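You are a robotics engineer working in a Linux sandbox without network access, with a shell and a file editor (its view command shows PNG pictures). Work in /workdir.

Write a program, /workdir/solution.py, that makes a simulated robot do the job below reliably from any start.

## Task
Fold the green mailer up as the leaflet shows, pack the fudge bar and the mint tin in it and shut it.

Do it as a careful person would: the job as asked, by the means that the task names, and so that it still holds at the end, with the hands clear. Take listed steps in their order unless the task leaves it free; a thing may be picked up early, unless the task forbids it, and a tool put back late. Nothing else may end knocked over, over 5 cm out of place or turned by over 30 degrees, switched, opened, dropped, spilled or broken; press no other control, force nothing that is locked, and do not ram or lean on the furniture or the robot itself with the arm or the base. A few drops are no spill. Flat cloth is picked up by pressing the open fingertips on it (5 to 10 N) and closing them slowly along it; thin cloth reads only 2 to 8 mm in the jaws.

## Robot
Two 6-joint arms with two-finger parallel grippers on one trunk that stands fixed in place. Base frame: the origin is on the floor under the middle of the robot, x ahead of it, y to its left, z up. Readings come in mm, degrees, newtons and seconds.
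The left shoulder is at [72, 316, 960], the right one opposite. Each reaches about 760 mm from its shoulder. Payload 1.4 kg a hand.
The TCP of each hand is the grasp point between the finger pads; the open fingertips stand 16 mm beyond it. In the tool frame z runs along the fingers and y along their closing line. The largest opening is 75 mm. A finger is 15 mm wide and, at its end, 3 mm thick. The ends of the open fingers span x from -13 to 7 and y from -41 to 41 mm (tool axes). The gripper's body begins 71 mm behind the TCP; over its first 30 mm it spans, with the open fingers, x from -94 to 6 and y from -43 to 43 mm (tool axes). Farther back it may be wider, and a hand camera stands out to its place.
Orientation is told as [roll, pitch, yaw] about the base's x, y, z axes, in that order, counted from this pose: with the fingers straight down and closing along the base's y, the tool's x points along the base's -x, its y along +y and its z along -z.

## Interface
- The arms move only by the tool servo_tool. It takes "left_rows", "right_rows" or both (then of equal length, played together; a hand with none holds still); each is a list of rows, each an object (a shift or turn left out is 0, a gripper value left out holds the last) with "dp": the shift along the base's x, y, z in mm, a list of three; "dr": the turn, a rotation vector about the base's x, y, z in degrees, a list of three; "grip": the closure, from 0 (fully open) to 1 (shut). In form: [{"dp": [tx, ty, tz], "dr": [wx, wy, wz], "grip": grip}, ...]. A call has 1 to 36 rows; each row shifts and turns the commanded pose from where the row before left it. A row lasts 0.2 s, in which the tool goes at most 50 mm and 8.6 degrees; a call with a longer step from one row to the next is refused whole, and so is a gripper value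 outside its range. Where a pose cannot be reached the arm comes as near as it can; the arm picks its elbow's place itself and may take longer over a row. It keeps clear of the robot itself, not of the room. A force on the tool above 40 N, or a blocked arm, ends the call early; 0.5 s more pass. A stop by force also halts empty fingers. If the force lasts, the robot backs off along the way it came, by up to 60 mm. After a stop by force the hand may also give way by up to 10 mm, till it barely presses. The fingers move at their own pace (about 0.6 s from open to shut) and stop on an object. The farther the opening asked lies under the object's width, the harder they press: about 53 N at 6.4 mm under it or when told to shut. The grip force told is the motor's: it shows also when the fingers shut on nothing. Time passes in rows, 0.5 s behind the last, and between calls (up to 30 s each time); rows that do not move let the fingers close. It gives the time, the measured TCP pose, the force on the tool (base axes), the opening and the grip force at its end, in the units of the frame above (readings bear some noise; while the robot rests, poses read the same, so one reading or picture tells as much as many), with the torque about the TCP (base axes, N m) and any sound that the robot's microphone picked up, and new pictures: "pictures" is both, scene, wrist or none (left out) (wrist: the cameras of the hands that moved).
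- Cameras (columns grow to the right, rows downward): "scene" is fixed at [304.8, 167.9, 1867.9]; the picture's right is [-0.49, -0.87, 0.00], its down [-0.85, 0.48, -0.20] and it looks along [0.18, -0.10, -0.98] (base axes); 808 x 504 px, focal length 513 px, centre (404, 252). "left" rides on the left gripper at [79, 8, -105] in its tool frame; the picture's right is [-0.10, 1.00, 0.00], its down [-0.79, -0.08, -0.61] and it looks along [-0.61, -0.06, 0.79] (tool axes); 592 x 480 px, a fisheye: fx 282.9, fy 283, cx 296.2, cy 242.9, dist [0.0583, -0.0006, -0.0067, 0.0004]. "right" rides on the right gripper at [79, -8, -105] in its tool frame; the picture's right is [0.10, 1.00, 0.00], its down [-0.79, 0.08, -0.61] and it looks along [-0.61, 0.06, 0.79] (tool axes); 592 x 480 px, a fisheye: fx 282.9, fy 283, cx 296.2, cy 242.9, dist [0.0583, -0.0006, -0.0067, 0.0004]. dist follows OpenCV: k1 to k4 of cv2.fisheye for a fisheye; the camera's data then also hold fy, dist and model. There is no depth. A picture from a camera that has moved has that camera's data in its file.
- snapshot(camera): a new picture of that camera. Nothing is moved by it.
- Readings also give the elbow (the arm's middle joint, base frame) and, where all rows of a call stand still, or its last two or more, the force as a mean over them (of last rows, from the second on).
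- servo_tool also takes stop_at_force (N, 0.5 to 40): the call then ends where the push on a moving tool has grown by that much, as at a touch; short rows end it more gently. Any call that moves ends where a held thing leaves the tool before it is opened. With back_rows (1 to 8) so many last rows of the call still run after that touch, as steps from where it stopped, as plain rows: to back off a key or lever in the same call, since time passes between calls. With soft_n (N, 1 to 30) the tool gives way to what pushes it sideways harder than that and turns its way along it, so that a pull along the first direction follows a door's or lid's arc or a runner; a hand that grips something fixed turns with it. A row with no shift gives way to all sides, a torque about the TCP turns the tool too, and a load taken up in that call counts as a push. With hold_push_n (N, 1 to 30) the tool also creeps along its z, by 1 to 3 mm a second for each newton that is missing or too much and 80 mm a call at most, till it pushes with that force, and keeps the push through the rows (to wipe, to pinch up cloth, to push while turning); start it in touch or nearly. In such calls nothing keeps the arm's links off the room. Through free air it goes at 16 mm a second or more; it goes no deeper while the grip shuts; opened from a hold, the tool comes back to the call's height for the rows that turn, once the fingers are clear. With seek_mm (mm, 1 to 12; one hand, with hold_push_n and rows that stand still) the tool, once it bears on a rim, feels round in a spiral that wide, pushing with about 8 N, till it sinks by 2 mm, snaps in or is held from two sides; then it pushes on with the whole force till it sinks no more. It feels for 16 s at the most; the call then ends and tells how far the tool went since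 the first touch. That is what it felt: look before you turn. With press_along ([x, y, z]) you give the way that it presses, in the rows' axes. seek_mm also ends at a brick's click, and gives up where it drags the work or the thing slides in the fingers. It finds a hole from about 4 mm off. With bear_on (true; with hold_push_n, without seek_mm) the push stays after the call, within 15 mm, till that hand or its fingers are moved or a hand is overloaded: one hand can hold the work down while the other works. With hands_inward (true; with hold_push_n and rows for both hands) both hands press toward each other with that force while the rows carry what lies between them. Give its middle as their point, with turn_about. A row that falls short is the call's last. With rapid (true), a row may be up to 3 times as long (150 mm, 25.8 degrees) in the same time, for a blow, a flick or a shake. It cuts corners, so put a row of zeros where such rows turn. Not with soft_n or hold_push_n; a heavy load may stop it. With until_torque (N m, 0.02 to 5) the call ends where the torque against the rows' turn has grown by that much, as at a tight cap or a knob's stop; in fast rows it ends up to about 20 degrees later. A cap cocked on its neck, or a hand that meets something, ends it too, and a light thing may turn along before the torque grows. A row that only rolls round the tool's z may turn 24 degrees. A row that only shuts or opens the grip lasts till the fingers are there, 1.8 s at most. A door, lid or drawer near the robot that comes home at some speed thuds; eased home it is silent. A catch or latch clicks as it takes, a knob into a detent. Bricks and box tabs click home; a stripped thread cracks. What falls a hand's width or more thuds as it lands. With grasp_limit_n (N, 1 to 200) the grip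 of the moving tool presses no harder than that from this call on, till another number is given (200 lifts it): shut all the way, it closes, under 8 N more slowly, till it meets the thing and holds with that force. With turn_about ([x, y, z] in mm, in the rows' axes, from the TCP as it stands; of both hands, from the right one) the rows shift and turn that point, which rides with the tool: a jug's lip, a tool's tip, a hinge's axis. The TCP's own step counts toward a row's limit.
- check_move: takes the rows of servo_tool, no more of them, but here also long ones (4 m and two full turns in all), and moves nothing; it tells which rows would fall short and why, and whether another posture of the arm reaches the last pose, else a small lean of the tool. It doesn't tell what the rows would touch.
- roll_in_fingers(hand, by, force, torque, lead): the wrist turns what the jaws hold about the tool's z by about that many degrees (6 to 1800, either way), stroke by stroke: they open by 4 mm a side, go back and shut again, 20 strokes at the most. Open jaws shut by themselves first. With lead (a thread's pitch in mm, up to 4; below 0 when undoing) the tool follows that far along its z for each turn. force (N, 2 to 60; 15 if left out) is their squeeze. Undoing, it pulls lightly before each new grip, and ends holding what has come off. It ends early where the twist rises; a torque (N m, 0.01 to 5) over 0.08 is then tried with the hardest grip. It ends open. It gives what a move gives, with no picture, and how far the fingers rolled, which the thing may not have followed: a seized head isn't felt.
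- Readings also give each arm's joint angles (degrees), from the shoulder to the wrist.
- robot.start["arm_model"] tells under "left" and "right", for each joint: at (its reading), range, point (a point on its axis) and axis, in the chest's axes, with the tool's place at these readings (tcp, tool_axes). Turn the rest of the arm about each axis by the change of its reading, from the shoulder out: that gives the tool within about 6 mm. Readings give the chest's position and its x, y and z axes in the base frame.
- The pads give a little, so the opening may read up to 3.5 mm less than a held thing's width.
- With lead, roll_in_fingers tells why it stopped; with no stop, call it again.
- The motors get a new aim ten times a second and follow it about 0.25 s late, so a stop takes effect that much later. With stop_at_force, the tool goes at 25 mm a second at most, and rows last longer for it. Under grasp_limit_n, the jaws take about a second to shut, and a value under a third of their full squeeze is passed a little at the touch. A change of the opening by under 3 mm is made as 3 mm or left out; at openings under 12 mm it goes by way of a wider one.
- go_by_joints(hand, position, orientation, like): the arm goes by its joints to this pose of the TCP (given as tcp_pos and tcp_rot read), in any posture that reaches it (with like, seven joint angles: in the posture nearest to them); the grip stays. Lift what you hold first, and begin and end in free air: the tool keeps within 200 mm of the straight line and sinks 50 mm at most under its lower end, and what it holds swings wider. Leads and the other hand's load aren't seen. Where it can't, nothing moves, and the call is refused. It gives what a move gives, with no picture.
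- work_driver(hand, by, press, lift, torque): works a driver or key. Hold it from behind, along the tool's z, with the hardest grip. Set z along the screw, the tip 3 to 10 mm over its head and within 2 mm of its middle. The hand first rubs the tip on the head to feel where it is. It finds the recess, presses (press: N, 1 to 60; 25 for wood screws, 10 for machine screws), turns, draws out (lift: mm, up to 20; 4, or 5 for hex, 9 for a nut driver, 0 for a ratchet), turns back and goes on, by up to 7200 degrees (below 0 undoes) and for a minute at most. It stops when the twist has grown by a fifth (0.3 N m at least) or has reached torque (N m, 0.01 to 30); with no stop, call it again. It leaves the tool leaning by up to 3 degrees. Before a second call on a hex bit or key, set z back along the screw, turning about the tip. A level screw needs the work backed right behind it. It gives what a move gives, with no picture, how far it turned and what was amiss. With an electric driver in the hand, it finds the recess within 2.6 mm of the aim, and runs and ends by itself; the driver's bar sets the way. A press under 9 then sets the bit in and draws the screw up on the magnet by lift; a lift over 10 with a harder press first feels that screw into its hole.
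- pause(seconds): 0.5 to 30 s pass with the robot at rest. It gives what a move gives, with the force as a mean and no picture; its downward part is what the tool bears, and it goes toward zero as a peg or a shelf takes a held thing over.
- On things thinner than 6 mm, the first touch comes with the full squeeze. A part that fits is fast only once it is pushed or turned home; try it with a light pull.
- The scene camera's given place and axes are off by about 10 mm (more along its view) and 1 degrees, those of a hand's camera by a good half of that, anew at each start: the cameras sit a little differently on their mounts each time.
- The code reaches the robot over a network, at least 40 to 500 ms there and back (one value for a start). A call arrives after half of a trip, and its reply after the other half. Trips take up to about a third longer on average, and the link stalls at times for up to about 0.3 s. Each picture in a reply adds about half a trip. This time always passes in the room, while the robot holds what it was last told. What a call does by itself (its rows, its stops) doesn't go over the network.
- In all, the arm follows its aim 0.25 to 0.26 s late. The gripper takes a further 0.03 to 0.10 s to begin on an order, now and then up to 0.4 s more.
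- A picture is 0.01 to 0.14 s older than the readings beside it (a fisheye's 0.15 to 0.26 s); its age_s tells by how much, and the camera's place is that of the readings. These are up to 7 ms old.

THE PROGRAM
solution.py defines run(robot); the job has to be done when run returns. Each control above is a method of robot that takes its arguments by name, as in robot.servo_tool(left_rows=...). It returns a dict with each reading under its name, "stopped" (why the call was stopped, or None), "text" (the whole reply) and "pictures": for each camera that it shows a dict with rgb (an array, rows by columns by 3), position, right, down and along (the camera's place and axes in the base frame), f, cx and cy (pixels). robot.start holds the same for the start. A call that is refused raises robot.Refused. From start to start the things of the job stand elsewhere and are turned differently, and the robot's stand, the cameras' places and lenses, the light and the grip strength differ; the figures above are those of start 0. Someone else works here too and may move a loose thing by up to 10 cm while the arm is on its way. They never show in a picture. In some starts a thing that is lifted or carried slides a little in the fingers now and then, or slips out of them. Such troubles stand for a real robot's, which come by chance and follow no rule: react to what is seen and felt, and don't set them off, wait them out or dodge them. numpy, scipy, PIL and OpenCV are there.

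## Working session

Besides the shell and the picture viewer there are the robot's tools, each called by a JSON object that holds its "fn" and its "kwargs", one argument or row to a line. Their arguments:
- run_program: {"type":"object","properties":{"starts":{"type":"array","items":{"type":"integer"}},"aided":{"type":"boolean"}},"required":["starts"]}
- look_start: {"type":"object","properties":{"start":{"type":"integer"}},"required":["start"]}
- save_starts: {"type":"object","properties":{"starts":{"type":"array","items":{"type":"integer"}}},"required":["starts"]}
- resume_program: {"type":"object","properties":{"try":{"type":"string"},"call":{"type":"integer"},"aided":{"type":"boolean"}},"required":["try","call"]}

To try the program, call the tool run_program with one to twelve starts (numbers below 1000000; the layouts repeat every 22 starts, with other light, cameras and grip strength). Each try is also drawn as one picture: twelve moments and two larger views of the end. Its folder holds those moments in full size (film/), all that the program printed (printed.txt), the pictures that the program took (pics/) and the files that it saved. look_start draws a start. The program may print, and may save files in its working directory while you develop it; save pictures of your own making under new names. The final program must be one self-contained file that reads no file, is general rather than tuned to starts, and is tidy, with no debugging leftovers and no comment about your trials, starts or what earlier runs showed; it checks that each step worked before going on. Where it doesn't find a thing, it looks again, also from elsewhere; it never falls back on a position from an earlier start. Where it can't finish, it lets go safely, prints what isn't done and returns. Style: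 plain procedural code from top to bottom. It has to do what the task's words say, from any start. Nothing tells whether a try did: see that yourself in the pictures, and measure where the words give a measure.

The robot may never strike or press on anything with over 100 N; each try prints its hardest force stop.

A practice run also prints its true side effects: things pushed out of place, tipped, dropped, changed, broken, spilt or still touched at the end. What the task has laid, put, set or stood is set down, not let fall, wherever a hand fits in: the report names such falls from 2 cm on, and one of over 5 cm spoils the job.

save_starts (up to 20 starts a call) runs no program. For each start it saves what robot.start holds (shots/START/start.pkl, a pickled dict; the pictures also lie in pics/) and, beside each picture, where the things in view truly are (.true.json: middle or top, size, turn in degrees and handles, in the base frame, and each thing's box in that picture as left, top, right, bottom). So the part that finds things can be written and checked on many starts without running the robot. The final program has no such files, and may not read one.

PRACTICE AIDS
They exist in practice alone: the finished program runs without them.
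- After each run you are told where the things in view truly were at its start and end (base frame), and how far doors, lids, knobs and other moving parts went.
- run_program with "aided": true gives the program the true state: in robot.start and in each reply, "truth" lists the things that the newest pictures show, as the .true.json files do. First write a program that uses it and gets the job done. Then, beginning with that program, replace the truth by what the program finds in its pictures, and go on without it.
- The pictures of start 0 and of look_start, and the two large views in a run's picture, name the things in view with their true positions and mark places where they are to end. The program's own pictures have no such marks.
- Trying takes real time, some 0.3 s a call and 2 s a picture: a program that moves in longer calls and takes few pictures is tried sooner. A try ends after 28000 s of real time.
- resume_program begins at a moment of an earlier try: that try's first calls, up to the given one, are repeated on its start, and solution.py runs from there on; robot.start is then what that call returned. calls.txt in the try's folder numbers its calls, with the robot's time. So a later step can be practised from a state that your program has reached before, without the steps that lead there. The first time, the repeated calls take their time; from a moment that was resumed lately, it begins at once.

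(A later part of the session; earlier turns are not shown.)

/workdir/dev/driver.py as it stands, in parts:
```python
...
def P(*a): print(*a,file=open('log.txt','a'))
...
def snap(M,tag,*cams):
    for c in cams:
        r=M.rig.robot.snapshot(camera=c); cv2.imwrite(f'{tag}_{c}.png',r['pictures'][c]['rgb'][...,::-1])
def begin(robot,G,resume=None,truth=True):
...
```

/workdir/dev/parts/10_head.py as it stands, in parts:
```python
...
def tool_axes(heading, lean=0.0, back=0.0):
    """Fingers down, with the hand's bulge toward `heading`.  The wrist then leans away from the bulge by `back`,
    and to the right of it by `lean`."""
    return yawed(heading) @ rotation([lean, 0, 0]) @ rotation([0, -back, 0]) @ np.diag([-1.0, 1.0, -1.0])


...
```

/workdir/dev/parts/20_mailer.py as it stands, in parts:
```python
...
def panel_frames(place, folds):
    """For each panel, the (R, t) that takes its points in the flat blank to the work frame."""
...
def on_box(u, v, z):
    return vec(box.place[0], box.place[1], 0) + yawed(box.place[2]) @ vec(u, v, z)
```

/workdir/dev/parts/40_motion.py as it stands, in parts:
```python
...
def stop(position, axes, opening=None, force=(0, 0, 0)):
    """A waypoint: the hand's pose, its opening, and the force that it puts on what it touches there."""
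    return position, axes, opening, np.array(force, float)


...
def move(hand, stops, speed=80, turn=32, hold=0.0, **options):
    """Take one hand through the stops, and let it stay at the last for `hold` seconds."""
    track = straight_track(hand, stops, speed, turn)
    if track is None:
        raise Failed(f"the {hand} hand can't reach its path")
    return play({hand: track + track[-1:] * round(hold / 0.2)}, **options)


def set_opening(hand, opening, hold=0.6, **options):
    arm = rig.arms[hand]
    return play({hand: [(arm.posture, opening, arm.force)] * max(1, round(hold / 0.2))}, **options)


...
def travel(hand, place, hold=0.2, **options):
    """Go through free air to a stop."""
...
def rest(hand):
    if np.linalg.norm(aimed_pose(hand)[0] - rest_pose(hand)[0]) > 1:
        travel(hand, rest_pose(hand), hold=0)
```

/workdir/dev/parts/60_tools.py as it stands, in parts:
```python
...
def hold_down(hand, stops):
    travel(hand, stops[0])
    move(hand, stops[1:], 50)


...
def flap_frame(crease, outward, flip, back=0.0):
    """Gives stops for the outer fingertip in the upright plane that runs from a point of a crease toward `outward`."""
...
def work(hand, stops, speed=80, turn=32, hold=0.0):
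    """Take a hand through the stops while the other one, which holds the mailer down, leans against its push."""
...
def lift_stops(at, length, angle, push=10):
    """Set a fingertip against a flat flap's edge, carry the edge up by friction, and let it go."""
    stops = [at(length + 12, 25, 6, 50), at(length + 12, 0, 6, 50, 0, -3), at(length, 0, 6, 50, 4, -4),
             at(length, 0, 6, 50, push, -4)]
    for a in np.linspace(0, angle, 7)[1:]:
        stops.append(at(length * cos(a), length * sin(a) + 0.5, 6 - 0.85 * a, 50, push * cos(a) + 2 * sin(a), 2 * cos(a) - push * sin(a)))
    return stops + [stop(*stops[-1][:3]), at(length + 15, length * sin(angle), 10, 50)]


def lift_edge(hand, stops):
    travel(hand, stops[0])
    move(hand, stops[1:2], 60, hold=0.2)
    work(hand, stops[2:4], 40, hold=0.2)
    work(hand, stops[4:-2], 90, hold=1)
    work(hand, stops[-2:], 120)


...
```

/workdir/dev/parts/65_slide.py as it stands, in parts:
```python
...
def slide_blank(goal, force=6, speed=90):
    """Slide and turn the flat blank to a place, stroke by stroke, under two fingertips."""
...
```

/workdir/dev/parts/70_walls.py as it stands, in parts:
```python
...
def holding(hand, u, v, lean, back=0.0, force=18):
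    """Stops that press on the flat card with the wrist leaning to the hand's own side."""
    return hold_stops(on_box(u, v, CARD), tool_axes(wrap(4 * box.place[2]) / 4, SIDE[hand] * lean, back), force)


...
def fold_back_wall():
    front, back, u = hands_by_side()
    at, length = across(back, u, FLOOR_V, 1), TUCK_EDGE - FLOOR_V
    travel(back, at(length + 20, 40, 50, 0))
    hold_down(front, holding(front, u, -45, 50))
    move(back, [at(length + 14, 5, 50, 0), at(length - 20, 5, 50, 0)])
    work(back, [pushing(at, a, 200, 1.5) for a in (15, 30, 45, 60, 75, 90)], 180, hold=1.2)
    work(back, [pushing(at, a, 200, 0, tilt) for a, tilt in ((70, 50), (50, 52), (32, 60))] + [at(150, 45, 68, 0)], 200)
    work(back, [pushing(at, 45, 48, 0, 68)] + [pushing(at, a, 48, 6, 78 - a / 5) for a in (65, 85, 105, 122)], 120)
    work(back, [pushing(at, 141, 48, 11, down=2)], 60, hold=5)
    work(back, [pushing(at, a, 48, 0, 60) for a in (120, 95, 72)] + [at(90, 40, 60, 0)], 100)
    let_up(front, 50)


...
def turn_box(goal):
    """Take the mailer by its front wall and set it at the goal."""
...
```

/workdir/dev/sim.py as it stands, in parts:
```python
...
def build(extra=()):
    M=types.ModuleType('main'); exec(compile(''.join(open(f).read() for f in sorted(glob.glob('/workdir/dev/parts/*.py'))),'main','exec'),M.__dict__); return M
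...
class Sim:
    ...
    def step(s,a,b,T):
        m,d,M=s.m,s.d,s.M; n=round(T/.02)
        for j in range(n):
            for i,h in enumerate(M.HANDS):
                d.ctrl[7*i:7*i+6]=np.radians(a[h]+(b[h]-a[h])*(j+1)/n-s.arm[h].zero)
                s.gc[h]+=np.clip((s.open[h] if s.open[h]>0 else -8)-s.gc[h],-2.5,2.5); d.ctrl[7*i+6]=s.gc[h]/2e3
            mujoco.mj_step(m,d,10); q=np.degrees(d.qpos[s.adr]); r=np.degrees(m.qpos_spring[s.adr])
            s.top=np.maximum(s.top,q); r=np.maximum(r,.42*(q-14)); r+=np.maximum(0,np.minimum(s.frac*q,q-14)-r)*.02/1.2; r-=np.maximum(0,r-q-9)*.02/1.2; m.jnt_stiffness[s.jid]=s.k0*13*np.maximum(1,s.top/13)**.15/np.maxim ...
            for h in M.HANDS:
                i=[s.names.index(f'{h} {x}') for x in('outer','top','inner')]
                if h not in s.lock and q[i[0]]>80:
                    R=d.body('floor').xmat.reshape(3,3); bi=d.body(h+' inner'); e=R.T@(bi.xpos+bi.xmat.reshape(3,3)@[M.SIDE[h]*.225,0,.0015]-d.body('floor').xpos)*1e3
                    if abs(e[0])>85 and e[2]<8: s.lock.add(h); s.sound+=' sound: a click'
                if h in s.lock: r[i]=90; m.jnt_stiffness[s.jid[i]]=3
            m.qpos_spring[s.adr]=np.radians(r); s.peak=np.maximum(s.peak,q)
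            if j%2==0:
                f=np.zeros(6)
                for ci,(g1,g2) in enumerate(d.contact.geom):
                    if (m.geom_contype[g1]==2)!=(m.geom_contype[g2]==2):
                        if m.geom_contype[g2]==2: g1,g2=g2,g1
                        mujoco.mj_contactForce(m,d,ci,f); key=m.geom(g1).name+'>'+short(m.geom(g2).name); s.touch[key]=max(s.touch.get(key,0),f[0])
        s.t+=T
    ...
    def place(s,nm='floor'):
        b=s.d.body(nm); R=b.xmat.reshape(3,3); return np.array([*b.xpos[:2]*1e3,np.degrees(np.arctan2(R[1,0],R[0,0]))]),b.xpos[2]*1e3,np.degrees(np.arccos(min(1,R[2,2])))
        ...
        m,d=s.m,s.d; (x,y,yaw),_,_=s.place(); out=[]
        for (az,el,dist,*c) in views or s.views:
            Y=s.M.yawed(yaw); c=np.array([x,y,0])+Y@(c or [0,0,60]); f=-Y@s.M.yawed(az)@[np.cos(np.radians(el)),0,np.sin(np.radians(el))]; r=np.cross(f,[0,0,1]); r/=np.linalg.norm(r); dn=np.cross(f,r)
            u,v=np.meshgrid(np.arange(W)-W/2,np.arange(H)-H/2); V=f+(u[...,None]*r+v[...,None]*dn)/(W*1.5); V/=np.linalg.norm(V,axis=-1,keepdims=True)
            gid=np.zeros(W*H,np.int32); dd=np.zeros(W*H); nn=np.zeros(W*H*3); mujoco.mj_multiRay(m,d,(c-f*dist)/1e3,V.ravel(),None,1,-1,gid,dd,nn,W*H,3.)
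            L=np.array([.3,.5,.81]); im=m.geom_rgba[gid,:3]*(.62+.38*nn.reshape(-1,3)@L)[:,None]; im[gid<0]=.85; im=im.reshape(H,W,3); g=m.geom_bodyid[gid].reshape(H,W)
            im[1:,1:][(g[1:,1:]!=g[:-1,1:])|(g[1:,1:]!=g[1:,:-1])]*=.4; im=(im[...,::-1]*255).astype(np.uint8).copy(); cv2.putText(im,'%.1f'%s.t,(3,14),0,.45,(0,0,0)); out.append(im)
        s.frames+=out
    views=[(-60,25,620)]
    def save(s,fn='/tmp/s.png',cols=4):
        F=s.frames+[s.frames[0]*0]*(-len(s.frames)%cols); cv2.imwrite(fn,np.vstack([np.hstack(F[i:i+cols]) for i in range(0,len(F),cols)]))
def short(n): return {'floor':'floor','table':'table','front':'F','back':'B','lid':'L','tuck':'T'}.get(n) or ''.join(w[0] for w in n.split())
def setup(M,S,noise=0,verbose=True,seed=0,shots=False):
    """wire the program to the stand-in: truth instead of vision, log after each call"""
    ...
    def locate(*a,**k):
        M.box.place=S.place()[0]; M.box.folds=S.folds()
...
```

```bash
cd /workdir; python3 - <<'E'
s=open('dev/parts/70_walls.py').read()
s=s.replace("holding(front, u, -45, 50)","holding(front, u, -35, 51, force=22)").replace("a, 200, 1.5","a, 212, 1.5").replace("a, 200, 0, tilt","a, 212, 0, tilt").replace("length - 20, 5","length - 16, 5")
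open('dev/parts/70_walls.py','w').write(s)
E
cat > dev/parts/72_ears.py <<'E'
# ---------------------------------------------------------------- the ears

def bearing(name, point, angle, axes, force=0.0, gap=4.0, opening=0, **folds):
    """The stop at which the fingertips bear on the outside of a panel, at a point of the flat blank,
    when the panel is folded to `angle`."""
    turn, origin = panel_frames(box.place, {**box.folds, **folds, name: angle})[name]
    return stop(turn @ vec(*point, -gap) + origin, axes, opening, force * turn[:, 2])


def box_axes(hand, lean, back, heading=0.0):
    """Tool axes for the mailer with its lid away from the robot; lean and heading count toward the hand's own side."""
    return tool_axes(box.place[2] + 90 - SIDE[hand] * heading, SIDE[hand] * lean, back)


def fold_back_ear(hand):
    name, point = f"{hand} back ear", (SIDE[hand] * (EAR_U + 38), FLOOR_V + 24)
    travel(hand, stop(on_box(SIDE[hand] * 175, 90, 45), box_axes(hand, 55, 0), 0))
    move(hand, [bearing(name, point, 0, box_axes(hand, 55, 0), gap=14)], 100)
    way = ((0, 55, 0), (25, 55, 0), (50, 55, 5), (75, 50, 20), (100, 45, 32), (120, 40, 36))
    work(hand, [bearing(name, point, a, box_axes(hand, lean, back), 2.5) for a, lean, back in way], 100)
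    work(hand, [bearing(name, point, 142, box_axes(hand, 36, 38), 4)], 60, hold=4)
    work(hand, [bearing(name, point, a, box_axes(hand, 42, 32)) for a in (110, 80, 60)], 100)


def fold_front_ear(hand):
    name, point = f"{hand} front ear", (SIDE[hand] * (EAR_U + 38), -FLOOR_V - 26)
    travel(hand, stop(on_box(SIDE[hand] * 165, -95, 70), box_axes(hand, 35, 5), 0))
    move(hand, [bearing(name, point, 0, box_axes(hand, 35, 5), gap=30)], 100)
    way = ((0, 35, 5), (25, 35, 5), (50, 35, 10), (75, 35, 15), (100, 30, 20), (120, 25, 22))
    work(hand, [bearing(name, point, a, box_axes(hand, lean, back), 2.5) for a, lean, back in way], 100)
    work(hand, [bearing(name, point, 142, box_axes(hand, 22, 22), 4)], 60, hold=4)
    work(hand, [bearing(name, point, a, box_axes(hand, 30, 20)) for a in (110, 80, 60)], 100)


E
cat > /tmp/b.py <<'E'
import sys; sys.path.insert(0,'/workdir/dev')
from sim import *
M=build()
S=Sim(M,4,place=[410,0,-90],folds={'front':80,'back':78},items={'fudge bar':[400,560,0],'mint tin':[400,-560,0]}); setup(M,S)
S.views=[(-150,30,520)]
for h in M.HANDS: M.rest(h)
S.film=(12,100,8)
try:
  M.hold_down('right',M.holding('right',10,-12,20,15))
  M.fold_back_ear('left'); M.locate(); M.fold_front_ear('left')
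finally: S.save()
E
time python3 /tmp/b.py | cut -c1-240
```

```text
2 <module>:6 l e1,1,-0 w75 box410,-0,-90 |  
3 <module>:6 r e-1,0,-1 w75 box410,-0,-90 |  
6 <module>:9 r e2,-2,-3 w-2 box410,-0,-90 |  
9 <module>:9 r e1,0,-0 w-2 box410,0,-90 | rf-1_0>floor:18  
12 fold_back_ear:1065 l e-1,-2,-3 w-2 box410,0,-90 | rf-1_0>floor:18  
13 fold_back_ear:1066 l e1,-1,-2 w-2 box410,0,-90 | rf-1_0>floor:18  
16 fold_back_ear:1068 l e-7,5,-1 w-2 r e1,-0,-0 w-2 box410,-0,-90 B=79^82 lbe=111 | rf-1_0>floor:18 lf-1_1>lbe:1 rplate>rw:0 lf-1_0>lbe:4  
21 fold_back_ear:1069 l e-9,8,2 w-2 r e1,-1,-1 w-2 box410,-0,-90 B=68 lbe=131 | rf-1_0>floor:18 lf-1_0>lbe:5  
22 fold_back_ear:1070 l e0,-0,1 w-2 r e1,-1,-1 w-2 box410,-0,-90 B=76 lbe=78 | rf-1_0>floor:18 lf-1_0>lbe:4  
24 fold_front_ear:1075 l e1,-3,-2 w-2 box410,-0,-90 | rf-1_0>floor:18  
25 fold_front_ear:1076 l e-0,2,2 w-2 box410,-0,-90 | rf-1_0>floor:19 lf-1_1>lfe:1  
27 fold_front_ear:1078 l e-8,2,-1 w-2 r e1,-1,-1 w-2 box410,-0,-90 F=90^94 lfe=112 | rf-1_0>floor:18 lf-1_1>lfe:5 lf+1_1>lfe:4 lf-1_0>lfe:6  
32 fold_front_ear:1079 l e-8,-5,-4 w-2 r e1,-0,-0 w-2 box410,-1,-90 F=74 lfe=140 | rf-1_0>floor:18 lf-1_0>lfe:5 lf-1_1>lfe:10 lf-1_2>lfe:3  
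34 fold_front_ear:1080 l e0,-1,-2 w-2 r e1,-0,-0 w-2 box410,-1,-90 F=80 lfe=83 | rf-1_0>floor:18 lf-1_0>lfe:5  
real	0m4.221s
user	0m4.258s
sys	0m0.113s
```

```bash
cd /workdir; cat > dev/parts/72_ears.py <<'E'
# ---------------------------------------------------------------- the ears and the side walls

def bearing(name, point, folds, axes, force=0.0, gap=4.0):
    """The stop at which shut fingers bear on the outside of a panel, at a point of the flat blank, with these folds."""
    turn, origin = panel_frames(box.place, {**box.folds, **folds})[name]
    return stop(turn @ vec(*point, -gap) + origin, axes, 0, force * turn[:, 2])


def box_axes(hand, lean, back, heading=0.0):
    """Tool axes for the mailer with its lid away from the robot; lean and heading count toward the hand's own side."""
    return tool_axes(box.place[2] + 90 - SIDE[hand] * heading, SIDE[hand] * lean, back)


def fold_ear(hand, end):
    """Sweep an ear round as far as it goes and hold it there, so that it stays at about a right angle."""
    name, s = f"{hand} {end} ear", SIDE[hand]
    if end == "back":
        point, approach, gap = (s * (EAR_U + 38), FLOOR_V + 24), on_box(s * 175, 90, 45), 14
        leans, backs = (55, 55, 55, 50, 45, 40, 36), (0, 0, 5, 20, 32, 36, 38)
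    else:
        point, approach, gap = (s * (EAR_U + 38), -FLOOR_V - 26), on_box(s * 165, -100, 70), 30
        leans, backs = (35, 35, 35, 35, 30, 25, 22), (5, 5, 10, 15, 20, 22, 22)
    axes = [box_axes(hand, lean, back) for lean, back in zip(leans, backs)]
    travel(hand, stop(approach, axes[0], 0))
    move(hand, [bearing(name, point, {name: 0}, axes[0], gap=gap)], 100)
    work(hand, [bearing(name, point, {name: a}, tool, 2.5) for a, tool in zip((0, 25, 50, 75, 100, 120), axes)], 100)
    work(hand, [bearing(name, point, {name: 142}, axes[-1], 4)], 60, hold=4)
    work(hand, [bearing(name, point, {name: a}, axes[4]) for a in (110, 80, 55)], 100)


def side_frame(hand, v=0.0, back=0.0):
    return flap_frame(on_box(SIDE[hand] * FLOOR_U, v, 0), box.place[2] + 90 - 90 * SIDE[hand], SIDE[hand], back)


def roll_side_wall(hand):
    """Raise the outer wall, roll the inner wall over the ears, and pinch the two together."""
    s, length = SIDE[hand], SIDE_EDGE - FLOOR_U
    at = side_frame(hand, -10)

    def crank(outer, roll, lean, back, force, opening=0):
        folds = {hand + " outer": outer, hand + " top": roll / 2, hand + " inner": roll / 2}
        position, axes, _, push = bearing(hand + " inner", (s * 209, -10), folds, box_axes(hand, lean, back), force, 3)
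        return stop(position + s * axes[:, 1] * -opening / 2, axes, opening, push)

    work(hand, [at(length + 20, 25, 50, 0), at(length + 14, 4, 50, 0), at(length - 16, 4, 50, 0)], 100)
    work(hand, [crank(a, 0, 50, back, 2) for a, back in ((15, 0), (35, 0), (55, 5), (75, 10), (92, 15))], 130)
    work(hand, [crank(92, roll, lean, 18, 4, opening) for roll, lean, opening in ((25, 35, 0), (45, 18, 0), (65, 5, 20), (80, 0, 58))], 80)
    work(hand, [crank(90, roll, 0, 18, 4, opening) for roll, opening in ((100, 60), (120, 54), (140, 42), (160, 27))], 60)
    work(hand, [stop(on_box(s * 89.7, -10, 22), box_axes(hand, 0, 18), 14)], 60)
    return set_opening(hand, 0, 1.2, grasp_limit_n=30)


E
cat > /tmp/b.py <<'E'
import sys; sys.path.insert(0,'/workdir/dev')
from sim import *
M=build()
S=Sim(M,4,place=[410,0,-90],folds={'front':80,'back':76,'left back ear':79,'left front ear':81},items={'fudge bar':[400,560,0],'mint tin':[400,-560,0]}); setup(M,S)
S.views=[(-100,20,520,-60,0,60)]
for h in M.HANDS: M.rest(h)
S.film=(25,100,6)
try:
  M.hold_down('right',M.holding('right',20,-15,22,20))
  M.lift_edge('left',M.lift_stops(M.side_frame('left'),M.SIDE_EDGE-M.FLOOR_U,35,8)); M.locate()
  M.roll_side_wall('left')
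finally: S.save()
E
time python3 /tmp/b.py | cut -c1-240
```

```text
2 <module>:6 l e1,1,-0 w75 box410,0,-90 |  
3 <module>:6 r e-1,0,-1 w75 box410,0,-90 |  
6 <module>:9 r e-2,-1,1 w-2 box410,0,-90 |  
9 <module>:9 r e-1,-2,-1 w-2 box410,-0,-90 | rf-1_0>floor:18  
11 lift_edge:872 l e0,-3,-2 w50 box410,-0,-90 | rf-1_0>floor:18  
12 lift_edge:873 l e0,-1,0 w50 box410,-0,-90 | rf-1_0>floor:18 lf+1_0>table:4  
14 lift_edge:874 l e1,0,0 w51 r e-1,-2,-1 w-2 box410,-0,-90 | lf+1_0>table:7 rf-1_0>floor:18 lf+1_0>li:8  
17 lift_edge:875 l e4,6,-5 w50 r e5,15,-0 w-2 box430,-17,-104 B=84 L=2 lw=14 lo=-0^9 lt=-0^9 li=-0^9 | lf+1_0>table:3 rf-1_0>floor:23 lf+1_0>li:8 lplate>lw:13 rplate>L:0  
19 lift_edge:876 l e-1,0,-1 w50 r e5,14,-0 w-2 box430,-17,-104 B=75 L=-0 lw=0 | rf-1_0>floor:17 rplate>L:1 lplate>lw:7 rplate>rw:1  
22 roll_side_wall:1093 l e-15,2,-0 w-2 r e5,13,-0 w-2 box430,-17,-104 | rf-1_0>floor:17 lf-1_0>li:2 lf+1_0>li:4  
24 roll_side_wall:1094 l e7,-2,2 w-2 r e5,13,-0 w-2 box430,-17,-104 | rf-1_0>floor:17 lf+1_0>li:3  
27 roll_side_wall:1095 l e1,-9,-11 w58 r e5,12,-0 w-2 box430,-17,-104 | rf-1_0>floor:17  
29 roll_side_wall:1096 l e-17,-2,-5 w27 r e5,12,-0 w-2 box430,-17,-104 | rf-1_0>floor:18  
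30 roll_side_wall:1097 l e1,-0,-1 w14 r e5,12,-0 w-2 box429,-17,-104 lfe=85 | rf-1_0>floor:18  
32 roll_side_wall:1098 l e-0,-0,-1 w3 box429,-17,-104 lfe=90 | rf-1_0>floor:17 lf+1_1>lfe:3 lf-1_0>lfe:4 lf-1_1>lfe:3 lf+1_2>lfe:5 lf-1_2>lfe:3 lf+1_0>lfe:3  
real	0m4.244s
user	0m3.654s
sys	0m0.154s
```

View /tmp/s.png

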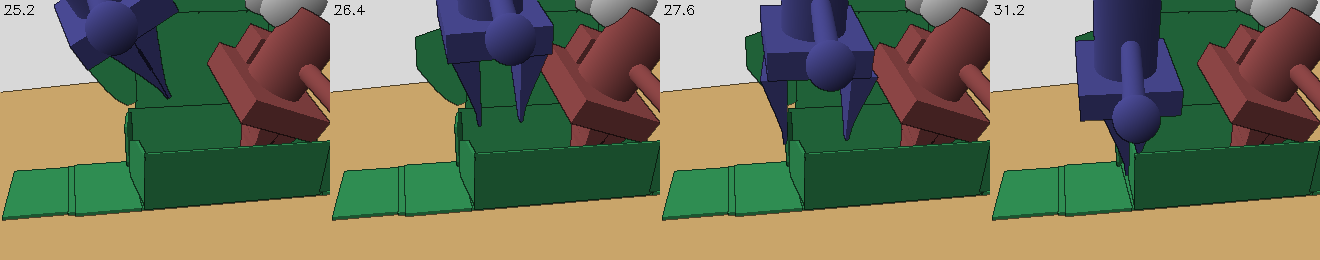

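```bash
cd /workdir; sed -i "s/M.side_frame('left'),M.SIDE_EDGE-M.FLOOR_U,35,8/M.side_frame('left',-10,10),M.SIDE_EDGE-M.FLOOR_U,28,8/; s/S.film=(25,100,6)/S.film=(22,100,3)/; s/M.holding('right',20,-15,22,20)/M.holding('right',30,-15,22,20)/" /tmp/b.py; sed -i 's/, 6, 50)/, 6, 40)/; s/, 6, 50, /, 6, 40, /g; s/0.85 \* a, 50/0.85 * a, 40/; s/10, 50)\]/10, 40)]/' dev/parts/60_tools.py; grep -n "40" dev/parts/60_tools.py | head; time python3 /tmp/b.py | cut -c1-240 | tail -9
```

```text
27:            for lean in (0, 20, 40):
76:    stops = [at(length + 12, 25, 6, 40), at(length + 12, 0, 6, 40, 0, -3), at(length, 0, 6, 40, 4, -4),
77:             at(length, 0, 6, 40, push, -4)]
79:        stops.append(at(length * cos(a), length * sin(a) + 0.5, 6 - 0.85 * a, 40, push * cos(a) + 2 * sin(a), 2 * cos(a) - push * sin(a)))
80:    return stops + [stop(*stops[-1][:3]), at(length + 15, length * sin(angle), 10, 40)]
86:    work(hand, stops[2:4], 40, hold=0.2)
14 lift_edge:874 l e1,0,1 w41 r e-1,-2,-1 w-2 box410,-0,-90 | lf+1_0>table:11 rf-1_0>floor:18 lf+1_0>li:7  
17 lift_edge:875 l e9,-0,1 w41 r e-2,-2,-1 w-2 box410,-0,-90 lo=9^13 lt=20 li=20 | lf+1_0>table:4 rf-1_0>floor:17 lf+1_0>li:8  
19 lift_edge:876 l e-1,0,-1 w40 r e-1,-2,-1 w-2 box410,-0,-90 lo=0 lt=4 li=4 | rf-1_0>floor:18 lf+1_0>li:5  
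22 roll_side_wall:1093 l e-5,2,-2 w-2 r e-1,-2,-1 w-2 box410,-0,-90 lt=6 | rf-1_0>floor:18 lf-1_0>li:2 lf-1_1>li:4  
24 roll_side_wall:1094 l e-2,3,-1 w-2 r e-1,-2,-1 w-2 box410,-0,-90 lfe=86 lbe=85 lo=78 lt=15 li=14 | rf-1_0>floor:18 lf-1_1>li:3 lf-1_0>li:3  
27 roll_side_wall:1095 l e-3,2,1 w58 r e-1,-2,-1 w-2 box410,-0,-90 lfe=91^95 lbe=93^97 lo=89 lt=42 li=39 | rf-1_0>floor:18 lf-1_0>li:5  
29 roll_side_wall:1096 l e1,4,26 w31 r e-1,-2,-1 w-2 box410,-1,-90 lbe=92 lt=34^52 li=99 | rf-1_0>floor:19 lf-1_0>li:22 lf+1_0>lo:8 lf+1_1>lo:6  
30 roll_side_wall:1097 l e8,4,28 w26 r e-1,-2,-1 w-2 box410,-1,-90 lbe=89 lt=29 li=110 | rf-1_0>floor:18 lf+1_0>lo:44 lf+1_1>lo:9 lf-1_0>li:44  
32 roll_side_wall:1098 l e7,6,28 w24 box410,-1,-90 lt=32 | rf-1_0>floor:18 lf+1_0>lo:32 lf-1_0>li:40  
real	0m4.495s
user	0m4.117s
sys	0m0.108s
```

View /tmp/s.png

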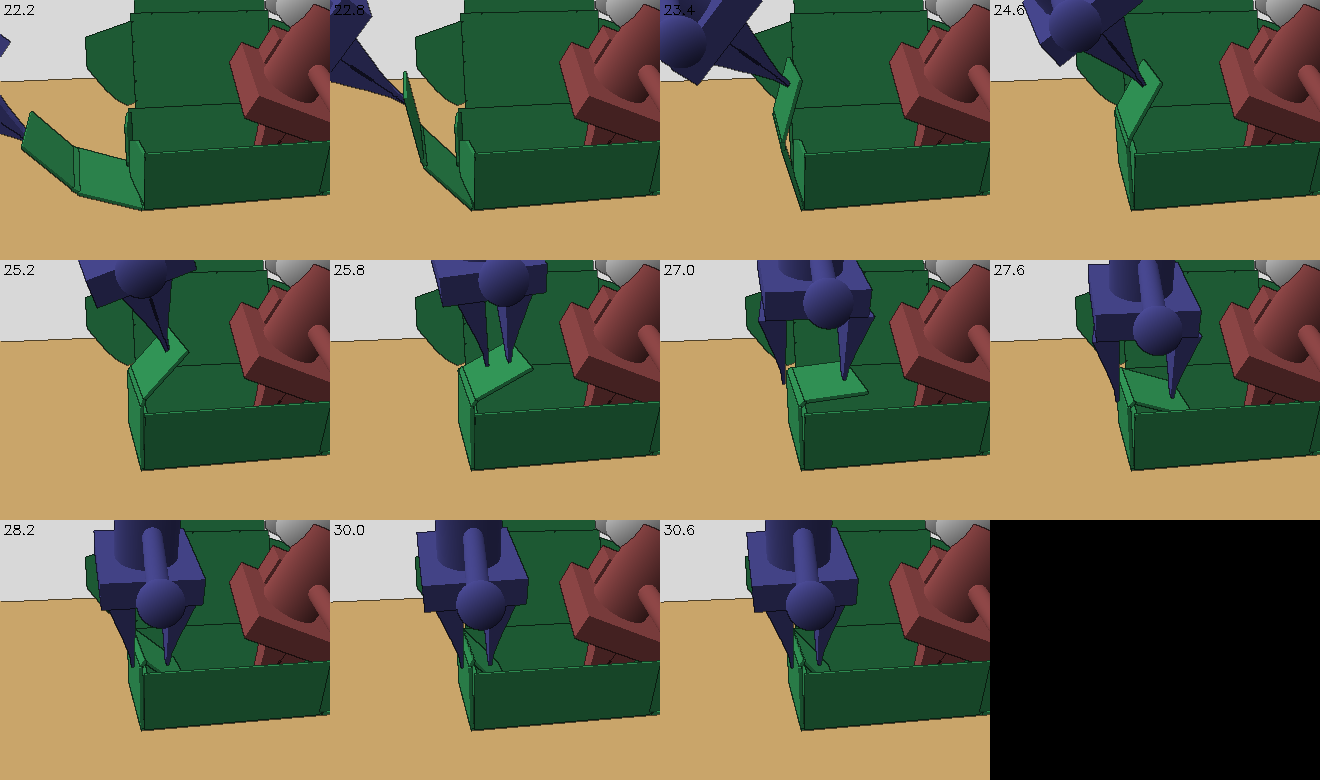

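```bash
cd /workdir; python3 - <<'E'
s=open('dev/parts/72_ears.py').read()
i=s.index("    def crank("); 
s=s[:i]+'''    def crank(outer, roll, radius, lean, back, force, opening=0):
        folds = {hand + " outer": outer, hand + " top": roll / 2, hand + " inner": roll / 2}
        position, axes, _, push = bearing(hand + " inner", (s * (163 + radius), -10), folds, box_axes(hand, lean, back), force, 3)
        return stop(position - s * axes[:, 1] * opening / 2, axes, opening, push)

    def astride(inner, outer, height, down=0.0):
        return stop(on_box(s * (inner + outer) / 2, -10, height), box_axes(hand, 0, 18), outer - inner, (0, 0, -down))

    work(hand, [at(length + 20, 25, 50, 0), at(length + 14, 4, 50, 0), at(length - 16, 4, 50, 0)], 100)
    work(hand, [crank(a, 0, 44, 50, back, 2) for a, back in ((15, 0), (35, 0), (55, 5), (75, 10), (92, 15))], 130)
    work(hand, [crank(92, roll, 40, lean, 18, 5, opening) for roll, lean, opening in ((25, 35, 0), (45, 18, 0), (65, 5, 18), (80, 0, 50))], 80)
    work(hand, [astride(51, 103, 62, 6), astride(53, 103, 40, 8), astride(56, 102, 16, 6)], 60, hold=0.4)
    work(hand, [astride(70, 99, 15, 2), astride(81, 97, 15)], 20)
    return set_opening(hand, 0, 1.2, grasp_limit_n=30)


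'''
open('dev/parts/72_ears.py','w').write(s)
E
sed -i 's/S.film=(22,100,3)/S.film=(26,100,3)/' /tmp/b.py; time python3 /tmp/b.py | cut -c1-240 | tail -5
```

```text
24 roll_side_wall:1097 l e-2,3,-1 w-2 r e-1,-2,-1 w-2 box410,-0,-90 lfe=87 lbe=85 lo=78 lt=15 li=14 | rf-1_0>floor:18 lf-1_1>li:2 lf-1_0>li:3  
27 roll_side_wall:1098 l e-0,2,1 w50 r e-1,-2,-1 w-2 box410,-1,-90 lfe=89^94 lbe=92^95 lo=88 lt=43 li=39 | rf-1_0>floor:18 lf-1_0>li:5  
29 roll_side_wall:1099 l e8,6,18 w47 r e-1,-2,-1 w-2 box410,-1,-90 B=76 lfe=93^96 lbe=93^98 lo=90 lt=36^52 li=97 | rf-1_0>floor:18 lf-1_0>li:12 lf+1_0>lo:9  
31 roll_side_wall:1100 l e10,7,18 w32 r e-1,-2,-1 w-2 box410,-1,-90 lfe=89 lbe=89 lt=33 li=114 | rf-1_0>floor:18 lf+1_0>lo:45 lf-1_0>li:40 lf+1_1>lo:14  
33 roll_side_wall:1101 l e9,7,18 w30 box410,-1,-90 lt=37 | rf-1_0>floor:18 lf+1_0>lo:31 lf-1_0>li:37  
real	0m3.949s
user	0m3.755s
sys	0m0.084s
```

```bash
cd /workdir; python3 - <<'E'
s=open('dev/sim.py').read()
s=s.replace("""                for ci,(g1,g2) in enumerate(d.contact.geom):
""","""                for ci,(g1,g2) in enumerate(d.contact.geom):
                    if s.inner and m.geom_contype[g1]==m.geom_contype[g2]==1 and 'table' not in(m.geom(g1).name,m.geom(g2).name):
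                        mujoco.mj_contactForce(m,d,ci,f); key=short(m.geom(g1).name)+'~'+short(m.geom(g2).name); s.touch[key]=max(s.touch.get(key,0),f[0])
""").replace("    views=[(-60,25,620)]","    views=[(-60,25,620)]; inner=False")
open('dev/sim.py','w').write(s)
E
sed -i 's/^S.film=.*/S.film=(26.5,30,2); S.inner=True/; s/^S.views=.*/S.views=[(-75,25,260,-70,0,50)]/' /tmp/b.py; time python3 /tmp/b.py | cut -c1-340 | tail -5
```

```text
24 roll_side_wall:1097 l e-2,3,-1 w-2 r e-1,-2,-1 w-2 box410,-0,-90 lfe=87 lbe=85 lo=78 lt=15 li=14 | rf-1_0>floor:18 lf-1_1>li:2 lf-1_0>li:3  
27 roll_side_wall:1098 l e-0,2,1 w50 r e-1,-2,-1 w-2 box410,-1,-90 lfe=89^94 lbe=92^95 lo=88 lt=43 li=39 | rf-1_0>floor:18 lo~lfe:1 lo~lbe:0 lf-1_0>li:5 lt~lbe:2 lt~lfe:1  
29 roll_side_wall:1099 l e8,6,18 w47 r e-1,-2,-1 w-2 box410,-1,-90 B=76 lfe=93^96 lbe=93^98 lo=90 lt=36^52 li=97 | rf-1_0>floor:18 lt~lfe:1 lt~lbe:82 lf-1_0>li:12 lo~lfe:4 li~lbe:107 lf+1_0>lo:9  
31 roll_side_wall:1100 l e10,7,18 w32 r e-1,-2,-1 w-2 box410,-1,-90 lfe=89 lbe=89 lt=33 li=114 | rf-1_0>floor:18 lt~lfe:1 lt~lbe:347 li~lbe:377 lf+1_0>lo:45 lf-1_0>li:40 lo~lfe:6 lf+1_1>lo:14 lo~lbe:12 li~lfe:14  
33 roll_side_wall:1101 l e9,7,18 w30 box410,-1,-90 lt=37 | rf-1_0>floor:18 lo~lfe:4 lt~lfe:3 li~lfe:10 lo~lbe:8 lt~lbe:345 li~lbe:364 lf+1_0>lo:31 lf-1_0>li:37  
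real	0m4.195s
user	0m3.913s
sys	0m0.094s
```

View /tmp/s.png

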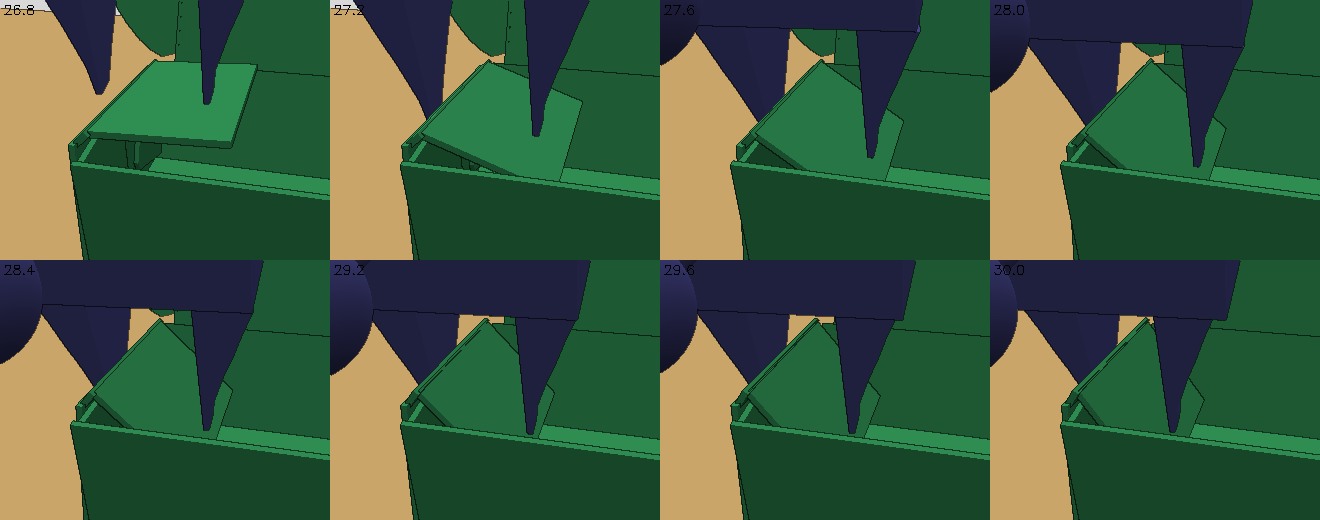

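```bash
cd /workdir
cat > solution.py <<'E'
import sys; sys.path.insert(0,'/workdir/dev')
from driver import *
def run(robot):
    M=begin(robot,globals(),'020_start4/slid')
    slide_blank(vec(400,35,180))
    for f in (rock_floor_up,start_front_wall,fold_back_wall,fold_front_wall): f(); locate()
    turn_box(vec(410,0,-90)); locate(); save(M,'B')
    hold_down('right',holding('right',30,-15,22,20)); locate()
    for end in('back','front'): fold_ear('left',end); locate()
    save(M,'ears')
    lift_edge('left',lift_stops(side_frame('left',-10,10),SIDE_EDGE-FLOOR_U,28,8)); locate(); save(M,'lift')
    P(roll_side_wall('left')[-600:]); locate(); save(M,'side'); snap(M,'side','scene','left','right')
E
```

```text
(no output)
```

{"fn": "resume_program", "kwargs": {
  "try": "020_start4",
  "call": 63,
  "aided": true
}}

```text
start 4: the program ran to its end; ended at 356 s after 70 calls; force stops 0; side effects: favour is still touched; favour left side is still touched; favour left inner is still touched; picture: runs/035_start4/film.png
truly, at the start (base frame, mm): green mailer middle [424.0, 114.0, 741.0], turned 94.0 degrees; fudge bar middle [496.0, 361.0, 749.0], turned 72.0 degrees; green mailer inside top [420.0, 114.0, 743.0], turned 94.0 degrees; mint tin middle [425.0, -365.0, 749.0], turned 31.0 degrees; chocolate mousse middle [300.0, -650.0, 769.0], turned -90.0 degrees; green mailer right inner wall middle [409.0, 308.0, 741.0], turned to 0.0 degrees (shut 90.0, open 0.0); green mailer right wall top middle [412.0, 274.0, 741.0], turned to 0.0 degrees (shut 90.0, open 0.0); green mailer right back ear middle [329.0, 223.0, 741.0], turned to 0.0 degrees (shut 90.0, open 0.0); green mailer right lid wing middle [241.0, 207.0, 741.0], turned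 to 0.0 degrees (shut 90.0, open 0.0); pistachio mousse middle [300.0, -725.0, 769.0], turned -90.0 degrees; green mailer right outer wall middle [414.0, 239.0, 741.0], turned to 0.0 degrees (shut 90.0, open 0.0); green mailer right front ear middle [502.0, 235.0, 741.0], turned to -0.0 degrees (shut 90.0, open 0.0); raspberry mousse middle [300.0, -800.0, 769.0], turned -90.0 degrees; red napkin middle [491.0, -750.0, 762.0], its own corners [[414.0, -772.0, 745.0], [484.0, -844.0, 741.0], [566.0, -836.0, 772.0], [409.0, -635.0, 744.0]], 18% lying open; green mailer lid middle [250.0, 102.0, 741.0], turned to -0.0 degrees (shut 90.0, open 0.0)
truly, at the end (base frame, mm): green mailer middle [409.0, -3.0, 741.0], turned -92.0 degrees; fudge bar middle [496.0, 361.0, 749.0], turned 72.0 degrees; green mailer inside top [413.0, -3.0, 743.0], turned -92.0 degrees; mint tin middle [425.0, -365.0, 749.0], turned 31.0 degrees; green mailer left wall top middle [411.0, 89.0, 808.0], turned to 20.2 degrees (shut 90.0, open 0.0); green mailer left inner wall middle [411.0, 65.0, 789.0], turned to 113.9 degrees (shut 90.0, open 0.0); green mailer left front ear middle [367.0, 88.0, 779.0], turned to 91.1 degrees (shut 90.0, open 0.0); green mailer left outer wall middle [411.0, 90.0, 773.0], turned to 90.4 degrees (shut 90.0, open 0.0); green mailer front wall middle [341.0, -1.0, 771.0], turned to 68.8 degrees (shut 90.0, open 0.0); green mailer left back ear middle [458.0, 85.0, 780.0], turned to 91.1 degrees (shut 90.0, open 0.0); green mailer right front ear middle [338.0, -116.0, 769.0], turned to -1.2 degrees (shut 90.0, open 0.0); green mailer right outer wall middle [406.0, -128.0, 742.0], turned to 0.0 degrees (shut 90.0, open 0.0); green mailer back wall middle [479.0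, -5.0, 770.0], turned to 64.3 degrees (shut 90.0, open 0.0); green mailer right back ear middle [476.0, -120.0, 769.0], turned to -0.9 degrees (shut 90.0, open 0.0); green mailer right wall top middle [405.0, -163.0, 742.0], turned to -0.0 degrees (shut 90.0, open 0.0); green mailer left lid wing middle [519.0, 99.0, 848.0], turned to 0.0 degrees (shut 90.0, open 0.0)
truly, parts that move: green mailer right inner wall turns from 90 (shut) to 0 (open) degrees: 0 at the start, 0 to 0 on the way, 0 at the end; green mailer right wall top turns from 90 (shut) to 0 (open) degrees: 0 at the start, 0 to 0 on the way, -0 at the end; green mailer right back ear turns from 90 (shut) to 0 (open) degrees: 0 at the start, -6.6 to 0 on the way, -0.9 at the end; green mailer right lid wing turns from 90 (shut) to 0 (open) degrees: 0 at the start, 0 to 0.1 on the way, 0.1 at the end; green mailer right outer wall turns from 90 (shut) to 0 (open) degrees: 0 at the start, 0 to 0.7 on the way, 0 at the end; green mailer right front ear turns from 90 (shut) to 0 (open) degrees: -0 at the start, -7.2 to -0 on the way, -1.2 at the end; green mailer lid turns from 90 (shut) to 0 (open) degrees: -0 at the start, -0.3 to 10.6 on the way, -0 at the end; green mailer tuck flap turns from 90 (shut) to 0 (open) degrees: -0 at the start, -0 to 3.5 on the way, 1.2 at the end
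```

```bash
cd /workdir; R=runs/$(ls runs | tail -1); cat $R/log.txt | cut -c1-200
```

```text
64 slide_blank:960 l @-108,-90,29 e2,-2,-0 F11,-1,1 w0 
65 slide_blank:960 r @42,251,32 e-3,1,3 F0,0,2 w0 
66 slide_blank:961 l @-110,-89,4 e0,-1,-0 F9,-0,6 w0 r @48,254,1 e3,4,-3 F-0,-1,2 w0 
67 slide_blank:962 l @-97,-59,5 e-3,1,1 F-9,-3,5 w0 r @28,302,-0 e3,10,-4 F3,-0,2 w0 box392,29,176/z1,t0 
68 slide_blank:963 l @-95,-60,40 e2,-1,-4 F-3,1,-2 w0 r @31,302,38 e3,1,-2 F-0,-1,-0 w0 
69 rock_floor_up:987 r @25,106,31 e0,1,2 F2,2,1 w0 
70 rock_floor_up:987 r @28,110,-0 e3,5,-5 F-3,2,17 w0 
71 lift_edge:872 l @25,-113,24 e-0,-1,-3 F-2,1,-1 w40 
72 lift_edge:873 l @27,-114,3 e2,-2,1 F2,-0,6 w40 
73 lift_edge:874 l @29,-96,4 e4,4,1 F1,-6,1 w40 r @29,109,0 e4,4,-4 F-1,5,17 w0 
74 lift_edge:875 l @29,-72,84 e4,5,2 F-0,-7,1 w40 r @28,110,0 e3,5,-4 F-1,6,17 w0 box391,22,176/z28,t29 B=28 F=6 
75 lift_edge:876 l @26,-114,89 e1,1,-3 F4,-1,0 w40 r @28,110,-0 e3,5,-5 F-2,2,19 w0 box392,29,176/z6,t6 B=6 F=0 
76 start_front_wall:994 l @20,-112,4 e-5,-8,0 F-2,-3,3 w0 
77 start_front_wall:995 r @26,107,33 e1,2,-1 F-4,-2,-2 w0 
78 start_front_wall:997 r @25,12,33 e0,0,4 F3,2,0 w0 
79 start_front_wall:998 r @26,14,-0 e1,2,-4 F-2,0,17 w0 box392,29,176 F=14 
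80 start_front_wall:999 l @22,-88,36 e-3,1,1 F-0,-3,-3 w0 r @26,13,1 e1,1,-3 F-1,3,15 w0 F=48 
81 start_front_wall:1000 l @28,-135,66 e3,2,-4 F-0,0,-4 w0 r @26,14,0 e1,2,-4 F-1,1,17 w0 F=22 
82 start_front_wall:1001 r @27,14,52 e2,2,-2 F3,3,-0 w0 box392,29,177/z1,t1 B=7 
83 fold_back_wall:1007 r @25,307,43 e-0,-1,3 F-3,1,-0 w0 box392,29,177/z8,t7 
84 fold_back_wall:1008 l @24,-33,31 e-1,2,1 F0,0,1 w0 
85 fold_back_wall:1008 l @27,-36,4 e2,-1,-2 F-0,-1,20 w0 box392,29,177 
86 fold_back_wall:1009 r @27,272,4 e2,1,-1 F-3,2,-1 w0 
87 fold_back_wall:1010 r @28,61,218 e3,0,4 F2,1,-1 w0 l @27,-34,4 e2,1,-1 F-1,-1,19 w0 L=11 B=82 T=4 
88 fold_back_wall:1011 r @25,207,47 e-0,1,2 F3,-2,2 w0 l @27,-35,4 e2,0,-2 F-0,-1,19 w0 L=1 B=36 T=1 
89 fold_back_wall:1012 r @30,38,36 e5,4,-8 F3,5,3 w0 l @28,-34,4 e3,1,-1 F-2,-4,18 w0 B=120 
90 fold_back_wall:1013 r @31,27,27 e6,6,-7 F1,7,7 w0 l @28,-34,4 e3,1,-1 F-1,-4,18 w0 rbe=-7 B=138 lbe=-7 
91 fold_back_wall:1014 r @27,146,41 e2,-0,1 F4,-2,2 w0 l @27,-35,4 e2,0,-1 F-1,-1,19 w0 rbe=-1 B=77 
92 fold_back_wall:1015 l @26,-33,55 e1,2,-1 F-2,1,-3 w0 lbe=-1 
93 fold_front_wall:1021 l @-16,-143,55 e1,1,-0 F2,1,-1 w0 
94 fold_front_wall:1022 r @27,10,34 e-1,-2,4 F-2,-1,2 w0 
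95 fold_front_wall:1022 r @31,15,2 e4,3,-3 F1,0,18 w0 
96 fold_front_wall:1023 l @-19,-107,4 e-2,-3,0 F-0,-0,1 w0 
97 fold_front_wall:1024 l @-21,-39,37 e-4,-4,-6 F-5,-6,-1 w0 r @33,13,3 e5,1,-2 F-0,1,15 w0 box392,26,175 F=115 
98 fold_front_wall:1025 l @-20,-28,27 e-3,-5,-6 F-1,-7,8 w0 r @33,13,2 e6,1,-2 F1,3,16 w0 rfe=-7 F=138 lfe=-7 
99 fold_front_wall:1026 l @-16,-129,57 e2,2,-3 F-4,-1,-4 w0 r @32,15,2 e4,3,-3 F2,3,17 w0 rfe=-1 F=80 lfe=-1 
100 fold_front_wall:1027 r @28,15,81 e1,3,-4 F0,1,-3 w0 
101 fold_front_wall:1028 l @117,-288,189 e-2,2,-1 F-1,0,-2 w0 
102 turn_box:1040 r @41,-61,44 e1,-2,6 F-0,-0,1 w50 
103 turn_box:1041 r @41,-59,40 e1,-0,2 F1,-1,0 w3 box392,27,175/z1,t0 B=74 F=86 
104 turn_box:1043 r @40,75,41 e-3,-2,3 F-1,-0,-0 w3 box408,-3,-92/z2,t1 B=72 F=84 
105 turn_box:1044 r @43,76,40 e-1,-0,2 F1,-1,0 w50 box409,-3,-92 F=80 
106 turn_box:1045 r @44,95,78 e-0,0,-1 F-0,-1,-2 w50 
107 turn_box:1046 r @86,369,189 e1,-1,-1 F0,-1,-3 w50 
== B call 107 t=281
108 run:8 r @30,-15,34 e-0,-0,3 F-1,1,0 w0 
109 run:8 r @35,-20,1 e5,-5,-5 F4,-3,20 w0 
110 fold_ear:1072 l @-175,88,46 e-0,-2,1 F-1,1,0 w0 
111 fold_ear:1073 l @-128,78,15 e-0,-1,-5 F-1,3,-0 w0 
112 fold_ear:1074 l @-73,30,33 e3,-0,-2 F0,1,1 w0 r @34,-20,2 e4,-5,-4 F6,-2,19 w0 lbe=120 
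113 fold_ear:1075 l @-60,42,37 e3,4,4 F-1,-1,1 w0 r @34,-21,1 e4,-6,-5 F5,-0,19 w0 B=63 lbe=143 
114 fold_ear:1076 l @-115,36,32 e1,-1,-1 F1,-1,1 w0 r @35,-19,2 e5,-4,-4 F4,-3,19 w0 lbe=82 
115 fold_ear:1072 l @-164,-101,68 e1,-1,-2 F1,-1,0 w0 
116 fold_ear:1073 l @-127,-94,23 e1,-2,1 F-2,2,1 w0 
117 fold_ear:1074 l @-73,-31,30 e3,-5,-3 F-3,-1,-0 w0 r @34,-19,2 e4,-4,-4 F5,-6,19 w0 lfe=130 
118 fold_ear:1075 l @-57,-45,27 e7,-12,-5 F-1,2,-1 w0 r @35,-19,1 e5,-4,-5 F2,-3,18 w0 F=72 lfe=162 
119 fold_ear:1076 l @-115,-35,29 e1,-1,-3 F2,2,0 w0 r @34,-20,2 e4,-5,-4 F5,-2,21 w0 lfe=94 
== ears call 119 t=319
120 lift_edge:872 l @-214,-11,28 e3,-1,0 F0,-1,0 w40 
121 lift_edge:873 l @-216,-14,3 e1,-4,1 F0,1,8 w40 
122 lift_edge:874 l @-201,-14,4 e4,-4,2 F-6,1,3 w40 r @33,-20,2 e3,-5,-4 F6,-3,18 w0 box409,-3,-91 
123 lift_edge:875 l @-164,-15,56 e27,-5,-0 F-2,-1,0 w40 r @34,-20,2 e4,-5,-4 F7,-2,18 w0 li=-2 lt=4 
124 lift_edge:876 l @-218,-11,64 e2,-1,-2 F1,3,0 w40 r @35,-20,2 e5,-5,-4 F4,-3,19 w0 
== lift call 124 t=331
125 roll_side_wall:1096 l @-222,-7,4 e-13,3,-0 F-11,1,4 w0 r @34,-20,2 e5,-5,-4 F3,-2,18 w0 
126 roll_side_wall:1097 l @-90,-12,115 e4,-2,-0 F-2,3,-1 w0 r @34,-21,1 e4,-5,-5 F5,-1,20 w0 li=7 lbe=86 lo=84 lt=16 
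127 roll_side_wall:1098 l @-67,-14,76 e6,-4,-4 F-3,-5,3 w50 r @34,-20,2 e4,-5,-4 F4,-1,18 w0 F=70 li=15 lbe=109 lo=96 lt=61 lfe=114 
128 roll_side_wall:1099 l @-65,-12,51 e14,-2,35 F-4,-5,23 w48 r @34,-20,1 e4,-5,-5 F4,-3,18 w0 li=76 lo=99 lt=31 lfe=121 
129 roll_side_wall:1100 l @-69,-12,53 e20,-2,38 F-5,-5,19 w39 r @34,-20,1 e4,-5,-5 F4,-3,18 w0 li=105 lbe=106 lt=5 lfe=115 
130 roll_side_wall:1101 l @-80,-11,52 e9,-1,37 F-2,-2,20 w27 F=69 li=121 lbe=90 lo=90 lt=10 lfe=90 
force: 25.9
left_joint angles: [33.8, 32.0, 0.0, 104.1, 28.8, 98.8, 33.4]
left_elbow: [193.1, 211.2, 1183.9]
right_tcp_pos: [389.4, -40.8, 752.7]
right_tcp_rot: [21.3, -16.6, -11.6]
right_wrist_force: [-2.2, -2.9, 18.3]
right_mean force: [-1.8, -3.23, 17.61]
right_moment: [0.11, 0.0, 0.03]
right_width: 0.0
right_finger_force: 39.2
right_joint angles: [32.5, 36.6, 0.0, 116.8, 0.2, 85.7, 41.9]
right_elbow: [210.0, -204.8, 1171.8]
left joints allow a turn about the tool's z of: [160.0, -80.0]
chest position: [-0.7, 0.2, 960.0]
chest axes: [[1.0, 0.0, 0.0007], [0.0, 1.0, 0.0], [-0.0007, 0.0, 1.0]]
== side call 130 t=354
```

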